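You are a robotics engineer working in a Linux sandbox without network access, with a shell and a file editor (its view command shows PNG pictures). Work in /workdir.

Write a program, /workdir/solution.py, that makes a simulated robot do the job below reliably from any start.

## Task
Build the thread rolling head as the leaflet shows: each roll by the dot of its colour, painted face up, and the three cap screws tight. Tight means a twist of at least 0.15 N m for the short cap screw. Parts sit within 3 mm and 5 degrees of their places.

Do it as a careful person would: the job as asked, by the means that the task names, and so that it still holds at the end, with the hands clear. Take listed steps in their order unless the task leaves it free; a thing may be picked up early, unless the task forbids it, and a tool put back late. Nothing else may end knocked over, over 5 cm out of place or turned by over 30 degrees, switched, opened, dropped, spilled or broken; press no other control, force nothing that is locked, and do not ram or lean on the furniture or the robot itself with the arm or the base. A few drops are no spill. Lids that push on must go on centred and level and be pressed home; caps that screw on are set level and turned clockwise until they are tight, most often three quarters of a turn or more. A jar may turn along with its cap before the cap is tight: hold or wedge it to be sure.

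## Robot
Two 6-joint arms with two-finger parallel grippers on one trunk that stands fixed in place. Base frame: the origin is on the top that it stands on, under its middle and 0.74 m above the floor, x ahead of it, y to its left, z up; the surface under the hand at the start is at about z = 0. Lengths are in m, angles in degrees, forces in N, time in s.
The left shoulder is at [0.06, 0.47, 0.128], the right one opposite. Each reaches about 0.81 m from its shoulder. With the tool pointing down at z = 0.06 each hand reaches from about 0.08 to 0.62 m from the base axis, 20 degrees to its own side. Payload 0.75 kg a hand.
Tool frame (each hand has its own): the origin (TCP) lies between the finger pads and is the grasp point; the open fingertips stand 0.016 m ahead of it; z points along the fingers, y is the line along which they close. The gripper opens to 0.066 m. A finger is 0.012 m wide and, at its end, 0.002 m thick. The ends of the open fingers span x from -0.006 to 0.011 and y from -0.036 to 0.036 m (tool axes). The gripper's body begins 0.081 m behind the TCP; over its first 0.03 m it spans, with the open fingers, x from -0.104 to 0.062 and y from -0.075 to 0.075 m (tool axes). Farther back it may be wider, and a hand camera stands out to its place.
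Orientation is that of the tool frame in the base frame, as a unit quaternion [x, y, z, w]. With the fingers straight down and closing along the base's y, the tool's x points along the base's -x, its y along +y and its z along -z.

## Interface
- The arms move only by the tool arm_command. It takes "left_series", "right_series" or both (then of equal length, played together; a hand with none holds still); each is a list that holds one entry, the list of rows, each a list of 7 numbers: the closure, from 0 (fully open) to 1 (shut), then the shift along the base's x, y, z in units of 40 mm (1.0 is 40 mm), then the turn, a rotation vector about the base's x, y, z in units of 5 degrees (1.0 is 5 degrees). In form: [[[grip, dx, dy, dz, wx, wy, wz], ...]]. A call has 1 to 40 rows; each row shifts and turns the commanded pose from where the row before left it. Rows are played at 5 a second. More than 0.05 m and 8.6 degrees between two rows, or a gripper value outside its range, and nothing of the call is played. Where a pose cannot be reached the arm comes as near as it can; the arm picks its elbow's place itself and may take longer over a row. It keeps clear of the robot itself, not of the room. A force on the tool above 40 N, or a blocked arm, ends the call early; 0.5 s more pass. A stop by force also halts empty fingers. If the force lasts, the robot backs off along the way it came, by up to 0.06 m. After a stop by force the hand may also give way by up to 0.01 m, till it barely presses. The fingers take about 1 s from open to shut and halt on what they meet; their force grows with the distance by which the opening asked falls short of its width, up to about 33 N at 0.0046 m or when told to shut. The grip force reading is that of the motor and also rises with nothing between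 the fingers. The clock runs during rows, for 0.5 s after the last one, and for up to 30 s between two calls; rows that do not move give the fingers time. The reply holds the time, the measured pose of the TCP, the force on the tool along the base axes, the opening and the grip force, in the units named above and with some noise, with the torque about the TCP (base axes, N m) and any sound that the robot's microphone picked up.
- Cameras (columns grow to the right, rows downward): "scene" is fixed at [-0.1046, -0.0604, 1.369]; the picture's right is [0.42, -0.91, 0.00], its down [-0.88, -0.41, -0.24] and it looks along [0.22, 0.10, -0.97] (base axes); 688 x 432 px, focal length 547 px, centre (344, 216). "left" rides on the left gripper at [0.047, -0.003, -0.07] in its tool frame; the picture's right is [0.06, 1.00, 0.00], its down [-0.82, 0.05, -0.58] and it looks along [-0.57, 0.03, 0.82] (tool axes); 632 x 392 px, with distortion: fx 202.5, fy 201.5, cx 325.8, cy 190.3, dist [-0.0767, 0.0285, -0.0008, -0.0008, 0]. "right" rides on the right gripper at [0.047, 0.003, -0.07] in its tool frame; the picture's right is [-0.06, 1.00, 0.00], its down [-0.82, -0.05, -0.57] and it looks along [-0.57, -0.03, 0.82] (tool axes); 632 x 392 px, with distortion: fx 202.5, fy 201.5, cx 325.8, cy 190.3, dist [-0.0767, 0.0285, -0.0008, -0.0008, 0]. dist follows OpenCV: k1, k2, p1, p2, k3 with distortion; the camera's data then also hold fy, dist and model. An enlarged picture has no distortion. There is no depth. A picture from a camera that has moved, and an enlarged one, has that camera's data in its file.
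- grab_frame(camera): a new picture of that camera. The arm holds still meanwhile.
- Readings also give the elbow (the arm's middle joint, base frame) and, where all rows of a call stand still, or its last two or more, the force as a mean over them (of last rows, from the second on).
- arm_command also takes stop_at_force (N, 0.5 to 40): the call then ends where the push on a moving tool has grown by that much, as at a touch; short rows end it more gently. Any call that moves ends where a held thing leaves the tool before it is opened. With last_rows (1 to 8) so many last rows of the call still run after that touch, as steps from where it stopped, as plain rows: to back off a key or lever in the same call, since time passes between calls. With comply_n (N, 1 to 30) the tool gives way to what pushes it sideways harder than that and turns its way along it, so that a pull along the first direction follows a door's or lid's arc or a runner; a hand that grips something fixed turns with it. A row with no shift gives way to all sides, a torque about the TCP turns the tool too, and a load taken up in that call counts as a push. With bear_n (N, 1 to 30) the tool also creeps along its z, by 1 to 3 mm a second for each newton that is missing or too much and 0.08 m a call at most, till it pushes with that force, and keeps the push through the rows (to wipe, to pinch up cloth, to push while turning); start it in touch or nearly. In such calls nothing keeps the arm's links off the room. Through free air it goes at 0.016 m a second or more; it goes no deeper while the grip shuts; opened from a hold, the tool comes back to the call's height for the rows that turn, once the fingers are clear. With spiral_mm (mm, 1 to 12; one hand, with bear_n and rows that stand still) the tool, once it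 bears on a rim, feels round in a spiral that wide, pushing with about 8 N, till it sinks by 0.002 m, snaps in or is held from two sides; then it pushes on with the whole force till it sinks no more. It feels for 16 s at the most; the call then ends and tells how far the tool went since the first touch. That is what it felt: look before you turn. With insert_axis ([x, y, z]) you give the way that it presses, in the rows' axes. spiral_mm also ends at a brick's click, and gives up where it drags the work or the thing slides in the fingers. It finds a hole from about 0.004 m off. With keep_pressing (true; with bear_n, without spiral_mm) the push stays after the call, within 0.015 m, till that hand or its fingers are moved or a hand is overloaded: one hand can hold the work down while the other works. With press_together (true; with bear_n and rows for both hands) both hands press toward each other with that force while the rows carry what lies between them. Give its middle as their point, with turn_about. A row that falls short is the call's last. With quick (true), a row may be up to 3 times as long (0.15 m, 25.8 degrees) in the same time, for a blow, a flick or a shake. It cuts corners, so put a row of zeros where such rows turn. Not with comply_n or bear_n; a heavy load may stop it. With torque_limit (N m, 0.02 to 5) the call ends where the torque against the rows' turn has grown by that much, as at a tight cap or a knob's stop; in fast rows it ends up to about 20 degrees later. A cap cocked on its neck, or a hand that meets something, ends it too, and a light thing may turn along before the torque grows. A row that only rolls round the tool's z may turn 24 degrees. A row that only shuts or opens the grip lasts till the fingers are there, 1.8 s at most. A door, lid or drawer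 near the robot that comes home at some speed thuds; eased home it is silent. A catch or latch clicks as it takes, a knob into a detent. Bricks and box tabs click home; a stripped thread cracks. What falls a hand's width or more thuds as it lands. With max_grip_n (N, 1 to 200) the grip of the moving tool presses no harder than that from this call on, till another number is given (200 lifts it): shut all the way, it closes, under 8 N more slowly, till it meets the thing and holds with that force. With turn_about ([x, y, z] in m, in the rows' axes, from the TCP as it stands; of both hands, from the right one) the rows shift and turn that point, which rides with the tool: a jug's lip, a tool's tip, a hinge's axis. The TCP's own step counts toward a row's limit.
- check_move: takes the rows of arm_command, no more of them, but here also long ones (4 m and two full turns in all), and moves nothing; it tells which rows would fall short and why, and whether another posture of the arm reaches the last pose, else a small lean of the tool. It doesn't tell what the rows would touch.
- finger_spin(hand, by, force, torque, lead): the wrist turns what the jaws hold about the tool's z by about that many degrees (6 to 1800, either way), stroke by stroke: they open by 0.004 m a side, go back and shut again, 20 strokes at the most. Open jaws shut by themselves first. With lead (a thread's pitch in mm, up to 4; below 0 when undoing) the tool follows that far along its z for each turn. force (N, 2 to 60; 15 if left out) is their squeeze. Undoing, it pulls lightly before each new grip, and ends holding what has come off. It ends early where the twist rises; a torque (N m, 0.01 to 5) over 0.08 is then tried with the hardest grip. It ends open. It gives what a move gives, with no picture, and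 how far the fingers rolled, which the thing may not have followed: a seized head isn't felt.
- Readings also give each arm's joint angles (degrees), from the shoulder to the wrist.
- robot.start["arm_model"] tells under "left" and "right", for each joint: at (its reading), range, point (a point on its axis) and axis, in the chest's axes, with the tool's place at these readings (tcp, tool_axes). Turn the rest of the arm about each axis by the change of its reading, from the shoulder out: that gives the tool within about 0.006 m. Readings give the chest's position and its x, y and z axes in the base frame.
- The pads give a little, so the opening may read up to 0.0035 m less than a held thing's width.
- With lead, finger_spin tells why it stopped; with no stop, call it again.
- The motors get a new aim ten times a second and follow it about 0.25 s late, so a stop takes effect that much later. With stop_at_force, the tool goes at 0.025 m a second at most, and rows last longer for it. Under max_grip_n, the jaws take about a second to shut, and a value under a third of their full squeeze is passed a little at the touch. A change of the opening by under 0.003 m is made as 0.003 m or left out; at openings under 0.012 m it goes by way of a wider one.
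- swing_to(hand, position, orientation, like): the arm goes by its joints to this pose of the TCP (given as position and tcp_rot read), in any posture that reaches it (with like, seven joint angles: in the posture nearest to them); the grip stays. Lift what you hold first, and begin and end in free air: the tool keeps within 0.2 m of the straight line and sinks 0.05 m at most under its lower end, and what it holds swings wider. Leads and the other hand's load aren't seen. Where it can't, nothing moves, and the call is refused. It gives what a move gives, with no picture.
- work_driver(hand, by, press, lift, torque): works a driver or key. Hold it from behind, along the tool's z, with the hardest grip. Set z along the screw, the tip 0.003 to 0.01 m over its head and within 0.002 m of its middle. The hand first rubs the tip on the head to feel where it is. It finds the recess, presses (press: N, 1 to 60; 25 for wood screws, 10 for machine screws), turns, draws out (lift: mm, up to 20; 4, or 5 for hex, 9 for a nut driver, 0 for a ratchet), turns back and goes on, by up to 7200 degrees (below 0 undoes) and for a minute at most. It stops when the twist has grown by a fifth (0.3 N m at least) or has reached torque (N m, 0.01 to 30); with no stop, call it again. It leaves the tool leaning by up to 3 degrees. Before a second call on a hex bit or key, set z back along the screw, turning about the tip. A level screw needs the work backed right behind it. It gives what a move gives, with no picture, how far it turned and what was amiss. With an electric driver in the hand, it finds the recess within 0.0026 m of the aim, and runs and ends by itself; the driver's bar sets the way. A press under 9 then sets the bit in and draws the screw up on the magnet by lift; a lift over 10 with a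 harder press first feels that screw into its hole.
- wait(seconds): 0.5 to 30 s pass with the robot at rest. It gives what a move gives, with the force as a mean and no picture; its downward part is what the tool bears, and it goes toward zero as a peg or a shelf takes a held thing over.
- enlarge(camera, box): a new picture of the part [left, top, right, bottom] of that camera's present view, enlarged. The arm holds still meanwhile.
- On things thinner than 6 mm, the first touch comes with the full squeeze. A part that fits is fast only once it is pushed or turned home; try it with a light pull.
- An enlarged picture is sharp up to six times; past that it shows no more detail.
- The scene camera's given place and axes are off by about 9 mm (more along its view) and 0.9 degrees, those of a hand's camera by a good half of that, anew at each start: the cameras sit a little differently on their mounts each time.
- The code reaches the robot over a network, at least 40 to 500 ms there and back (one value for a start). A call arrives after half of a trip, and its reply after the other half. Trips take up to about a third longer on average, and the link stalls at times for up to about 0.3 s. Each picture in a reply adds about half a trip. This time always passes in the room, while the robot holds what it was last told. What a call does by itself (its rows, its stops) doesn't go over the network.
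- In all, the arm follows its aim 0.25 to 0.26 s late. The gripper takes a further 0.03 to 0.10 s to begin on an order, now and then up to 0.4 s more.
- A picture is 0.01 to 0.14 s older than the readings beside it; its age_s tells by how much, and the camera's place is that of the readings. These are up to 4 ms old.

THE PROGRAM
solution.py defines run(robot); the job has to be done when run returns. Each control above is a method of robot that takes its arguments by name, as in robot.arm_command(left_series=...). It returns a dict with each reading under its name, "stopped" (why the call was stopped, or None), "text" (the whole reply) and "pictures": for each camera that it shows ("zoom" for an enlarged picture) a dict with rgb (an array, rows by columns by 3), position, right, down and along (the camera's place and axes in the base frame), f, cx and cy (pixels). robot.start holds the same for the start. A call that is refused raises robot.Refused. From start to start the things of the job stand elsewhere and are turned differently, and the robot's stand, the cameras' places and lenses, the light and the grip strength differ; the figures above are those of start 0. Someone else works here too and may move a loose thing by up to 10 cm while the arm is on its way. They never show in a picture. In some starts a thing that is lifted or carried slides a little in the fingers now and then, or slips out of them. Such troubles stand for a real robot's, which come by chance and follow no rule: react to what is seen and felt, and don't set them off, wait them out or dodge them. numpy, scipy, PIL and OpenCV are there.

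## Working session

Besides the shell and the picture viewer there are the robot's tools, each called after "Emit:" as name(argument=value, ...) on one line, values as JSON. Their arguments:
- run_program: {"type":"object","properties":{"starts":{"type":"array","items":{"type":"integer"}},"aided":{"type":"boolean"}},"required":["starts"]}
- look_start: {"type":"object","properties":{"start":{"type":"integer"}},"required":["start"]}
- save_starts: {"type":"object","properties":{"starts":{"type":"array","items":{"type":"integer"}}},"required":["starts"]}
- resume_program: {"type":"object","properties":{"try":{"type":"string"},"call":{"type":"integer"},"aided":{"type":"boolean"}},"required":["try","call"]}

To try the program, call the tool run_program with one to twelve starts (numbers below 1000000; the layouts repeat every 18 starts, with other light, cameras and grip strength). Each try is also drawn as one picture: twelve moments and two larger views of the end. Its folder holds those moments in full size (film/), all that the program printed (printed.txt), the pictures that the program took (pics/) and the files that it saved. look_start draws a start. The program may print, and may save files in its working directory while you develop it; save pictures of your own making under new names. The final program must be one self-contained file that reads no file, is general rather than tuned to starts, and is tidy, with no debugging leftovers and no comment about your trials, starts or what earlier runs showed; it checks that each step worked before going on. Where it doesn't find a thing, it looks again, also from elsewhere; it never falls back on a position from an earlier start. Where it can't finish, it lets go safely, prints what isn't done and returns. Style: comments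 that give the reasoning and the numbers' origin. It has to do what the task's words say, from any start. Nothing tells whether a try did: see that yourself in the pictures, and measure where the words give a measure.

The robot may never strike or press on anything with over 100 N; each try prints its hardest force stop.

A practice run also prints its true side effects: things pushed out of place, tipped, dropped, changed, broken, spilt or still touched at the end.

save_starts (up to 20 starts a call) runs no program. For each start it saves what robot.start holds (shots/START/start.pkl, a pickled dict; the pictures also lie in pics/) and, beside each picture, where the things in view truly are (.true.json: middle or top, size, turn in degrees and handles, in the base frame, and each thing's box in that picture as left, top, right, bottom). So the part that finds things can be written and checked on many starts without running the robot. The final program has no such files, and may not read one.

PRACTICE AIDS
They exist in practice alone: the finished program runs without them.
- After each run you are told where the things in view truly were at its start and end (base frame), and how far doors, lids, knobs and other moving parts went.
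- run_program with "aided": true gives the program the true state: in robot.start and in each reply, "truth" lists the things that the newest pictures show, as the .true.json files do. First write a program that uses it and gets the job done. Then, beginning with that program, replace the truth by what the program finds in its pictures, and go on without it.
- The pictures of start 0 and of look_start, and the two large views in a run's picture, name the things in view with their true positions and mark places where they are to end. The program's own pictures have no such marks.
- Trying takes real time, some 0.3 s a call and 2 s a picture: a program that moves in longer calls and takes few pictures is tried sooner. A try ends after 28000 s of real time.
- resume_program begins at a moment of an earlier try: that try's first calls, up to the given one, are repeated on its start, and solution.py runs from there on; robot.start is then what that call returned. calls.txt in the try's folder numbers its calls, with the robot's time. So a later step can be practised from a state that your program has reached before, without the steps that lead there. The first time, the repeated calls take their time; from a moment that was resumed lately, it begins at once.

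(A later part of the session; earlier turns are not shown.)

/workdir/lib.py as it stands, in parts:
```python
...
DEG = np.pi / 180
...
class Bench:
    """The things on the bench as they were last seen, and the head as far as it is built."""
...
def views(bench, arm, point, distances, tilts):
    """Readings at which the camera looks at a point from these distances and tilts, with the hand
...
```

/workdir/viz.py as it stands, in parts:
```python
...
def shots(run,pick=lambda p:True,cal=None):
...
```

Emit:
run_program(starts=[0,3,5,7,8,9], aided=true)

```text
start 0: the program ran to its end; ended at 115 s after 62 calls; force stops 0; side effects: none; picture: runs/010_start0/film.png
truly, at the start (base frame, m): rolling head body middle [0.316, 0.064, 0.035], turned -87.0 degrees; roll spindle middle [0.425, 0.147, 0.036], turned -51.0 degrees; bronze thrust ring middle [0.194, 0.411, 0.004], turned -166.0 degrees; red thread roll middle [0.209, -0.097, 0.013], turned 80.0 degrees; roll spindle middle [0.452, 0.113, 0.036], turned -51.0 degrees; bronze thrust ring middle [0.491, 0.362, 0.004], turned -26.0 degrees; yellow thread roll middle [0.102, -0.143, 0.013], turned 123.0 degrees; roll spindle middle [0.48, 0.078, 0.036], turned -51.0 degrees; bronze thrust ring middle [0.33, 0.168, 0.004], turned 162.0 degrees; blue thread roll middle [0.329, -0.054, 0.013], turned 168.0 degrees; front plate middle [0.348, 0.453, 0.011], turned -18.0 degrees; short cap screw middle [0.412, -0.061, 0.019], turned -71.0 degrees; short cap screw middle [0.426, -0.103, 0.019], turned -71.0 degrees; short cap screw middle [0.333, -0.179, 0.005], turned -47.0 degrees; yellow hex key middle [0.454, -0.186, 0.065], turned 19.0 degrees; spindle block middle [0.452, 0.113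, 0.011], turned -51.0 degrees
truly, at the end (base frame, m): rolling head body middle [0.316, 0.064, 0.035], turned -87.0 degrees; roll spindle middle [0.425, 0.147, 0.036], turned -51.0 degrees; bronze thrust ring middle [0.194, 0.411, 0.004], turned -166.0 degrees; red thread roll middle [0.209, -0.097, 0.013], turned 80.0 degrees; roll spindle middle [0.452, 0.113, 0.036], turned -51.0 degrees; bronze thrust ring middle [0.491, 0.362, 0.004], turned -26.0 degrees; yellow thread roll middle [0.102, -0.143, 0.013], turned 123.0 degrees; roll spindle middle [0.48, 0.078, 0.036], turned -51.0 degrees; bronze thrust ring middle [0.33, 0.168, 0.004], turned 162.0 degrees; blue thread roll middle [0.329, -0.054, 0.013], turned 168.0 degrees; front plate middle [0.348, 0.453, 0.011], turned -18.0 degrees; short cap screw middle [0.412, -0.061, 0.019], turned -71.0 degrees; short cap screw middle [0.426, -0.103, 0.019], turned -71.0 degrees; short cap screw middle [0.333, -0.179, 0.005], turned -47.0 degrees; yellow hex key middle [0.454, -0.186, 0.065], turned 19.0 degrees
[]
[45.9, 36.1, 23.0, 19.9, 10.1, 0.0, 19.9, 65.8]

start 3: the program ran to its end; ended at 113 s after 62 calls; force stops 0; side effects: none; picture: runs/010_start3/film.png
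truly, at the start (base frame, m): rolling head body middle [0.156, 0.161, 0.035], turned -110.0 degrees; roll spindle middle [0.417, 0.263, 0.036], turned -104.0 degrees; bronze thrust ring middle [0.19, 0.339, 0.004], turned -133.0 degrees; red thread roll middle [0.154, -0.174, 0.013], turned -14.0 degrees; roll spindle middle [0.406, 0.22, 0.036], turned -104.0 degrees; bronze thrust ring middle [0.184, 0.268, 0.004], turned 92.0 degrees; yellow thread roll middle [0.281, -0.141, 0.013], turned 140.0 degrees; roll spindle middle [0.396, 0.178, 0.036], turned -104.0 degrees; bronze thrust ring middle [0.288, 0.301, 0.004], turned -170.0 degrees; blue thread roll middle [0.157, 0.053, 0.013], turned -81.0 degrees; front plate middle [0.534, 0.382, 0.011], turned -150.0 degrees; short cap screw middle [0.359, 0.101, 0.005], turned -62.0 degrees; short cap screw middle [0.436, -0.03, 0.019], turned -91.0 degrees; short cap screw middle [0.41, -0.177, 0.005], turned 176.0 degrees; yellow hex key middle [0.435, -0.118, 0.065], turned -1.0 degrees; spindle block middle [0.406, 0.22, 0.011], turned -104.0 degrees
truly, at the end (base frame, m): rolling head body middle [0.156, 0.161, 0.035], turned -110.0 degrees; roll spindle middle [0.417, 0.263, 0.036], turned -104.0 degrees; bronze thrust ring middle [0.19, 0.339, 0.004], turned -133.0 degrees; red thread roll middle [0.154, -0.174, 0.013], turned -14.0 degrees; roll spindle middle [0.406, 0.22, 0.036], turned -104.0 degrees; bronze thrust ring middle [0.184, 0.268, 0.004], turned 92.0 degrees; yellow thread roll middle [0.281, -0.141, 0.013], turned 140.0 degrees; roll spindle middle [0.396, 0.178, 0.036], turned -104.0 degrees; bronze thrust ring middle [0.288, 0.301, 0.004], turned -170.0 degrees; blue thread roll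 middle [0.157, 0.053, 0.013], turned -81.0 degrees; front plate middle [0.534, 0.382, 0.011], turned -150.0 degrees; short cap screw middle [0.359, 0.101, 0.005], turned -62.0 degrees; short cap screw middle [0.436, -0.03, 0.019], turned -91.0 degrees; short cap screw middle [0.41, -0.177, 0.005], turned 176.0 degrees; spindle block middle [0.406, 0.22, 0.011], turned -104.0 degrees; yellow hex key middle [0.435, -0.118, 0.065], turned -1.0 degrees
[]
[46.0, 36.0, 23.0, 20.0, 10.0, 0.0, 20.0, 66.0]

start 5: the program ran to its end; ended at 119 s after 62 calls; force stops 0; side effects: none; picture: runs/010_start5/film.png
truly, at the start (base frame, m): rolling head body middle [0.161, 0.07, 0.035], turned 108.0 degrees; roll spindle middle [0.316, 0.196, 0.036], turned -94.0 degrees; bronze thrust ring middle [0.191, 0.366, 0.004], turned 0.0 degrees; red thread roll middle [0.203, -0.224, 0.013], turned -139.0 degrees; roll spindle middle [0.313, 0.152, 0.036], turned -94.0 degrees; bronze thrust ring middle [0.129, 0.179, 0.004], turned 148.0 degrees; yellow thread roll middle [0.16, -0.345, 0.013], turned 2.0 degrees; roll spindle middle [0.309, 0.108, 0.036], turned -94.0 degrees; bronze thrust ring middle [0.38, -0.057, 0.004], turned -176.0 degrees; blue thread roll middle [0.282, 0.005, 0.013], turned -125.0 degrees; front plate middle [0.356, 0.382, 0.011], turned -117.0 degrees; short cap screw middle [0.263, -0.059, 0.005], turned 49.0 degrees; short cap screw middle [0.362, -0.01, 0.005], turned -36.0 degrees; short cap screw middle [0.378, -0.151, 0.005], turned 114.0 degrees; yellow hex key middle [0.32, -0.246, 0.065], turned 0.0 degrees; spindle block middle [0.313, 0.152, 0.011], turned -94.0 degrees
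truly, at the end (base frame, m): rolling head body middle [0.161, 0.07, 0.035], turned 108.0 degrees; roll spindle middle [0.316, 0.196, 0.036], turned -94.0 degrees; bronze thrust ring middle [0.191, 0.366, 0.004], turned 0.0 degrees; red thread roll middle [0.203, -0.224, 0.013], turned -139.0 degrees; roll spindle middle [0.313, 0.152, 0.036], turned -94.0 degrees; bronze thrust ring middle [0.129, 0.179, 0.004], turned 148.0 degrees; yellow thread roll middle [0.16, -0.345, 0.013], turned 2.0 degrees; roll spindle middle [0.309, 0.108, 0.036], turned -94.0 degrees; bronze thrust ring middle [0.38, -0.057, 0.004], turned -176.0 degrees; blue thread roll middle [0.282, 0.005, 0.013], turned -125.0 degrees; front plate middle [0.356, 0.382, 0.011], turned -117.0 degrees; short cap screw middle [0.263, -0.059, 0.005], turned 49.0 degrees; short cap screw middle [0.362, -0.01, 0.005], turned -36.0 degrees; short cap screw middle [0.378, -0.151, 0.005], turned 114.0 degrees; yellow hex key middle [0.32, -0.246, 0.065], turned 0.0 degrees; screw block middle [0.32, -0.18, 0.028], turned -90.0 degrees
[]
[46.0, 36.0, 23.0, 20.0, 10.0, 0.0, 20.0, 65.7]

start 7: the program crashed; ended at 22 s after 20 calls; force stops 0; side effects: none; picture: runs/010_start7/film.png
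truly, at the start (base frame, m): rolling head body middle [0.139, 0.272, 0.035], turned 140.0 degrees; roll spindle middle [0.384, 0.113, 0.036], turned -83.0 degrees; bronze thrust ring middle [0.201, 0.134, 0.004], turned 175.0 degrees; red thread roll middle [0.115, -0.202, 0.013], turned -95.0 degrees; roll spindle middle [0.389, 0.07, 0.036], turned -83.0 degrees; bronze thrust ring middle [0.244, 0.064, 0.004], turned -152.0 degrees; yellow thread roll middle [0.144, -0.262, 0.013], turned 93.0 degrees; roll spindle middle [0.395, 0.026, 0.036], turned -83.0 degrees; bronze thrust ring middle [0.243, -0.012, 0.004], turned -11.0 degrees; blue thread roll middle [0.247, -0.127, 0.013], turned -80.0 degrees; front plate middle [0.333, 0.275, 0.011], turned -44.0 degrees; short cap screw middle [0.197, -0.121, 0.005], turned -39.0 degrees; short cap screw middle [0.383, -0.189, 0.005], turned 0.0 degrees; short cap screw middle [0.247, -0.248, 0.005], turned 29.0 degrees; yellow hex key middle [0.32, -0.246, 0.065], turned 0.0 degrees; spindle block middle [0.389, 0.07, 0.011], turned -83.0 degrees
truly, at the end (base frame, m): rolling head body middle [0.139, 0.272, 0.035], turned 140.0 degrees; roll spindle middle [0.384, 0.113, 0.036], turned -83.0 degrees; bronze thrust ring middle [0.201, 0.134, 0.004], turned 175.0 degrees; red thread roll middle [0.115, -0.202, 0.013], turned -95.0 degrees; roll spindle middle [0.389, 0.07, 0.036], turned -83.0 degrees; bronze thrust ring middle [0.244, 0.064, 0.004], turned -152.0 degrees; yellow thread roll middle [0.144, -0.262, 0.013], turned 93.0 degrees; roll spindle middle [0.395, 0.026, 0.036], turned -83.0 degrees; bronze thrust ring middle [0.243, -0.012, 0.004], turned -11.0 degrees; blue thread roll middle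 [0.247, -0.127, 0.013], turned -80.0 degrees; front plate middle [0.333, 0.275, 0.011], turned -44.0 degrees; short cap screw middle [0.197, -0.121, 0.005], turned -39.0 degrees; short cap screw middle [0.383, -0.189, 0.005], turned 0.0 degrees; short cap screw middle [0.247, -0.248, 0.005], turned 29.0 degrees; yellow hex key middle [0.32, -0.246, 0.065], turned 0.0 degrees; screw block middle [0.32, -0.18, 0.028], turned -90.0 degrees
Traceback (most recent call last):
  File "solution.py", line 1421, in run
    try: _run(robot)
         ~~~~^^^^^^^
  File "solution.py", line 1407, in run
    J=Looking(robot); J.survey()
                      ~~~~~~~~^^
  File "solution.py", line 1383, in survey
    shots = self.sweep(self.left) + self.sweep(self.right) if self.left.calibrated else self.get_bearings()
                                                                                        ~~~~~~~~~~~~~~~~~^^
  File "solution.py", line 1364, in get_bearings
    for_right, for_left = (self.calibrate(arm, head.centre) for arm in (self.right, self.left))
    ^^^^^^^^^^^^^^^^^^^
  File "solution.py", line 1364, in <genexpr>
    for_right, for_left = (self.calibrate(arm, head.centre) for arm in (self.right, self.left))
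                           ~~~~~~~~~~~~~~^^^^^^^^^^^^^^^^^^
  File "solution.py", line 1334, in calibrate
    for pose in varied_views(self.bench, arm, place):
                ~~~~~~~~~~~~^^^^^^^^^^^^^^^^^^^^^^^^
  File "solution.py", line 1262, in varied_views
    raise Trouble(f"the {arm.name} camera cannot look at the body")
<run_path>.Trouble: the right camera cannot look at the body

start 8: the program ran to its end; ended at 123 s after 62 calls; force stops 0; side effects: none; picture: runs/010_start8/film.png
truly, at the start (base frame, m): rolling head body middle [0.375, 0.054, 0.035], turned 117.0 degrees; roll spindle middle [0.282, 0.311, 0.036], turned -74.0 degrees; bronze thrust ring middle [0.17, 0.026, 0.004], turned -39.0 degrees; red thread roll middle [0.142, -0.052, 0.013], turned 137.0 degrees; roll spindle middle [0.294, 0.268, 0.036], turned -74.0 degrees; bronze thrust ring middle [0.367, 0.278, 0.004], turned 151.0 degrees; yellow thread roll middle [0.278, -0.246, 0.013], turned 97.0 degrees; roll spindle middle [0.306, 0.226, 0.036], turned -74.0 degrees; bronze thrust ring middle [0.429, 0.236, 0.004], turned 63.0 degrees; blue thread roll middle [0.239, 0.0, 0.013], turned -63.0 degrees; front plate middle [0.446, 0.388, 0.011], turned -162.0 degrees; short cap screw middle [0.244, -0.078, 0.005], turned -128.0 degrees; short cap screw middle [0.293, -0.155, 0.005], turned 155.0 degrees; yellow hex key middle [0.37, -0.196, 0.065], turned 0.0 degrees; spindle block middle [0.294, 0.268, 0.011], turned -74.0 degrees; screw block middle [0.37, -0.13, 0.028], turned -90.0 degrees
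truly, at the end (base frame, m): rolling head body middle [0.375, 0.054, 0.035], turned 117.0 degrees; roll spindle middle [0.282, 0.311, 0.036], turned -74.0 degrees; bronze thrust ring middle [0.17, 0.026, 0.004], turned -39.0 degrees; red thread roll middle [0.142, -0.052, 0.013], turned 137.0 degrees; roll spindle middle [0.294, 0.268, 0.036], turned -74.0 degrees; bronze thrust ring middle [0.367, 0.278, 0.004], turned 151.0 degrees; yellow thread roll middle [0.278, -0.246, 0.013], turned 97.0 degrees; roll spindle middle [0.306, 0.226, 0.036], turned -74.0 degrees; bronze thrust ring middle [0.429, 0.236, 0.004], turned 63.0 degrees; blue thread roll middle [0.239, 0.0, 0.013], turned -63.0 degrees; front plate middle [0.446, 0.388, 0.011], turned -162.0 degrees; short cap screw middle [0.244, -0.078, 0.005], turned -128.0 degrees; short cap screw middle [0.462, -0.103, 0.005], turned 150.0 degrees; short cap screw middle [0.293, -0.155, 0.005], turned 155.0 degrees; yellow hex key middle [0.37, -0.196, 0.065], turned 0.0 degrees; spindle block middle [0.294, 0.268, 0.011], turned -74.0 degrees
[]
[45.9, 36.0, 23.1, 20.1, 9.9, 0.0, 20.1, 65.6]

start 9: the program ran to its end; ended at 125 s after 68 calls; force stops 0; side effects: none; picture: runs/010_start9/film.png
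truly, at the start (base frame, m): rolling head body middle [0.261, -0.01, 0.035], turned -81.0 degrees; roll spindle middle [0.403, 0.169, 0.036], turned -108.0 degrees; bronze thrust ring middle [0.269, 0.146, 0.004], turned -113.0 degrees; red thread roll middle [0.309, -0.315, 0.013], turned 10.0 degrees; roll spindle middle [0.39, 0.127, 0.036], turned -108.0 degrees; bronze thrust ring middle [0.401, 0.362, 0.004], turned -9.0 degrees; yellow thread roll middle [0.101, -0.27, 0.013], turned -14.0 degrees; roll spindle middle [0.376, 0.085, 0.036], turned -108.0 degrees; bronze thrust ring middle [0.237, 0.402, 0.004], turned 147.0 degrees; blue thread roll middle [0.154, 0.018, 0.013], turned -98.0 degrees; front plate middle [0.053, 0.312, 0.011], turned -86.0 degrees; short cap screw middle [0.202, -0.109, 0.005], turned -166.0 degrees; short cap screw middle [0.36, -0.121, 0.005], turned 149.0 degrees; short cap screw middle [0.314, -0.228, 0.005], turned -73.0 degrees; yellow hex key middle [0.423, -0.161, 0.065], turned 1.0 degrees; spindle block middle [0.39, 0.127, 0.011], turned -108.0 degrees
truly, at the end (base frame, m): rolling head body middle [0.261, -0.01, 0.035], turned -81.0 degrees; roll spindle middle [0.403, 0.169, 0.036], turned -108.0 degrees; bronze thrust ring middle [0.269, 0.146, 0.004], turned -113.0 degrees; red thread roll middle [0.309, -0.315, 0.013], turned 10.0 degrees; roll spindle middle [0.39, 0.127, 0.036], turned -108.0 degrees; bronze thrust ring middle [0.401, 0.362, 0.004], turned -9.0 degrees; yellow thread roll middle [0.101, -0.27, 0.013], turned -14.0 degrees; roll spindle middle [0.376, 0.085, 0.036], turned -108.0 degrees; bronze thrust ring middle [0.237, 0.402, 0.004], turned 147.0 degrees; blue thread roll middle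 [0.154, 0.018, 0.013], turned -98.0 degrees; front plate middle [0.053, 0.312, 0.011], turned -86.0 degrees; short cap screw middle [0.202, -0.109, 0.005], turned -166.0 degrees; short cap screw middle [0.36, -0.121, 0.005], turned 149.0 degrees; short cap screw middle [0.314, -0.228, 0.005], turned -73.0 degrees; yellow hex key middle [0.423, -0.161, 0.065], turned 1.0 degrees; job card middle [0.61, -0.42, 0.0], turned -85.0 degrees
[]
[46.0, 36.0, 23.0, 20.0, 10.0, 0.0, 20.0, 66.0]
```

```bash
cd /workdir && for k in 0 3 5 8 9; do echo == $k; cut -c1-330 runs/010_start$k/say.txt; done
```

```text
== 0
[36 58s] calibrated right 8 0.54 [ 0.   0.   0.  -2.4 -1.9 -2.7]
[53 92s] calibrated left 8 0.45 [ 0.  -0.1  0.3 -2.2 -0.5  1.7]
[53 92s] body [310.4  59.4   0. ] -177.3 then [-0.2 -0.4 -0.6] 0.01 right base [-17.3   0.8  -0.3] [-0.1 -0.2 -0. ]
[53 92s] survey: missing [] leaflet(533,80) leaflet(533,85) screw block(424,-128) spindle block(447,107) ring(489,355) plate(346,440) ring(326,164) red roll(202,-99) ring(193,408) spindle(420,140) spindle(447,105) spindle(474,71) screw(404,-68) screw(417,-109) screw(325,-184) blue roll(322,-58) yellow roll(94,-145)
== 3
[36 55s] calibrated right 8 0.54 [-0.   0.   0.2  1.5  1.5 -5.2]
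[53 90s] calibrated left 8 0.36 [ 0.   0.1  0.  -1.1  1.8  0.7]
[53 90s] body [147.1 159.7   0. ] 159.2 then [-0.3  0.2 -0.3] -0.02 right base [ 2.6 -3.9 -1.4] [-0.2 -0.4 -0.9]
[53 90s] survey: missing [] leaflet(542,-188) leaflet(521,-58) spindle block(398,218) screw block(425,-54) spindle(397,218) plate(522,385) spindle(408,261) ring(279,299) ring(182,337) ring(175,266) red roll(142,-175) screw(348,97) screw(397,-180) spindle(385,172) screw(424,-35) yellow roll(269,-144) blue roll(146,51)
== 5
[36 57s] calibrated right 8 0.38 [-0.  -0.   0.3  4.5  0.1  2.3]
[53 95s] calibrated left 8 0.3 [ 0.  -0.3 -0.3 -1.4 -0.2 -1.8]
[53 95s] body [160.7  67.6   0. ] 17.18 then [-0.4 -0.4 -0.8] -0.02 right base [14.1 -8.3  2.7] [ 0.2 -0.4 -1.7]
[53 95s] survey: missing [] leaflet(480,-101) leaflet(481,-95) plate(351,382) screw(262,-61) spindle block(313,149) ring(194,364) ring(129,178) red roll(200,-225) ring(379,-61) screw(361,-13) screw(376,-154) yellow roll(157,-347) blue roll(281,2) spindle(316,191) spindle(312,147) spindle(309,104) screw block(318,-183)
== 8
[36 59s] calibrated right 8 0.4 [-0.   0.3 -0.1 -1.2 -0.1  0.6]
[53 99s] calibrated left 8 0.54 [ 0.  -0.  -0.2 -0.9 -0.9  1.3]
[53 99s] body [377.5  52.    0. ] 27.04 then [ 0.5 -0.4 -0.5] -0.04 right base [-1.7  0.4  1.3] [-0.1 -0.3  0.2]
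[53 99s] survey: missing [] leaflet(509,56) leaflet(509,59) ring(370,276) ring(432,234) plate(448,393) screw(294,-157) screw block(371,-131) spindle block(297,267) red roll(145,-52) screw(464,-105) yellow roll(280,-248) screw(246,-80) blue roll(242,-2) spindle(309,223) ring(172,24) spindle(285,307) spindle(296,265)
== 9
[36 57s] calibrated right 8 0.38 [-0.   0.4 -0.2  0.4  0.8 -1.7]
[53 91s] calibrated left 8 0.51 [ 0.  -0.1 -0.  -0.5  0.9  0.7]
[53 91s] body [257.1 -11.5   0. ] -171.11 then [ 0.2 -0.1  0.1] -0.02 right base [-0.7 -1.8  1.3] [-0.1 -0.4 -0.3]
[53 91s] survey: missing ['plate'] leaflet(495,-10) leaflet(495,-9) spindle block(386,126) ring(398,360) ring(266,145) screw(310,-228) ring(235,400) screw(356,-123) screw block(417,-97) spindle(400,165) spindle(386,124) spindle(373,82) red roll(303,-318) screw(198,-110) yellow roll(97,-271) blue roll(151,16)
[56 102s] survey: missing ['plate'] leaflet(495,-10) leaflet(495,-9) ring(398,360) ring(266,145) screw(310,-228) ring(235,400) screw(356,-123) screw block(417,-97) spindle(400,165) spindle(386,124) spindle(373,82) red roll(303,-318) screw(198,-110) yellow roll(97,-271) blue roll(151,16) spindle block(387,125)
[59 106s] survey: missing [] leaflet(495,-10) leaflet(495,-9) ring(398,360) screw(310,-228) ring(235,400) screw(356,-123) screw block(417,-97) spindle(400,165) spindle(386,124) spindle(373,82) red roll(303,-318) screw(198,-110) yellow roll(97,-271) blue roll(151,16) spindle block(387,125) ring(266,145) plate(42,310)
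```

```bash
cd /workdir && python3 - <<'E'
from viz import *
lg,notes,A,S=shots('runs/007_start7',lambda p:False,cal=False)
B=Bench(list(A.values())); a=A['right']
for P in ([.139,.272,.035],[.13,.29,.035],[.10,.30,.035],[.2,.35,.035],[.3,.4,.035]):
  for D,T in (((0.17, 0.24, 0.32, 0.42),[12,27,42]),((0.17, 0.24, 0.32, 0.42),[12,24,36,48,58]),((0.17, 0.24, 0.32, 0.42,.52),[12,24,36,48,58])):
    q,far,tilt=views(B,a,np.array(P),D,np.array(T)*DEG); print(P,len(q),np.unique(far),np.unique(tilt/DEG).round(),(q.std(0)/DEG).round() if len(q) else '')
E
```

```text
[0.139, 0.272, 0.035] 9 [0.32 0.42] [27. 42.] [ 2. 12. 19.  6. 13. 32.]
[0.139, 0.272, 0.035] 18 [0.32 0.42] [36. 48. 58.] [ 6. 16. 27. 14. 18. 66.]
[0.139, 0.272, 0.035] 34 [0.32 0.42 0.52] [36. 48. 58.] [ 9. 20. 29. 17. 18. 59.]
[0.13, 0.29, 0.035] 6 [0.32 0.42] [42.] [ 1.  8. 11.  4.  9. 20.]
[0.13, 0.29, 0.035] 15 [0.32 0.42] [36. 48. 58.] [ 6. 16. 26. 13. 18. 68.]
[0.13, 0.29, 0.035] 30 [0.32 0.42 0.52] [36. 48. 58.] [ 8. 20. 28. 16. 18. 60.]
[0.1, 0.3, 0.035] 0 [] [] 
[0.1, 0.3, 0.035] 4 [0.32 0.42] [58.] [ 8. 22. 34.  7. 24. 68.]
[0.1, 0.3, 0.035] 14 [0.32 0.42 0.52] [48. 58.] [12. 26. 31. 15. 22. 74.]
[0.2, 0.35, 0.035] 5 [0.32 0.42] [42.] [ 2.  8. 11.  1. 10. 20.]
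[0.2, 0.35, 0.035] 19 [0.32 0.42] [36. 48. 58.] [ 4. 11. 21. 15. 13. 55.]
[0.2, 0.35, 0.035] 34 [0.32 0.42 0.52] [36. 48. 58.] [ 6. 14. 21. 16. 14. 57.]
[0.3, 0.4, 0.035] 1 [0.42] [42.] [0. 0. 0. 0. 0. 0.]
[0.3, 0.4, 0.035] 12 [0.32 0.42] [48. 58.] [ 6.  7. 12. 15.  8. 73.]
[0.3, 0.4, 0.035] 28 [0.32 0.42 0.52] [48. 58.] [ 7. 11. 19. 17. 12. 79.]
```

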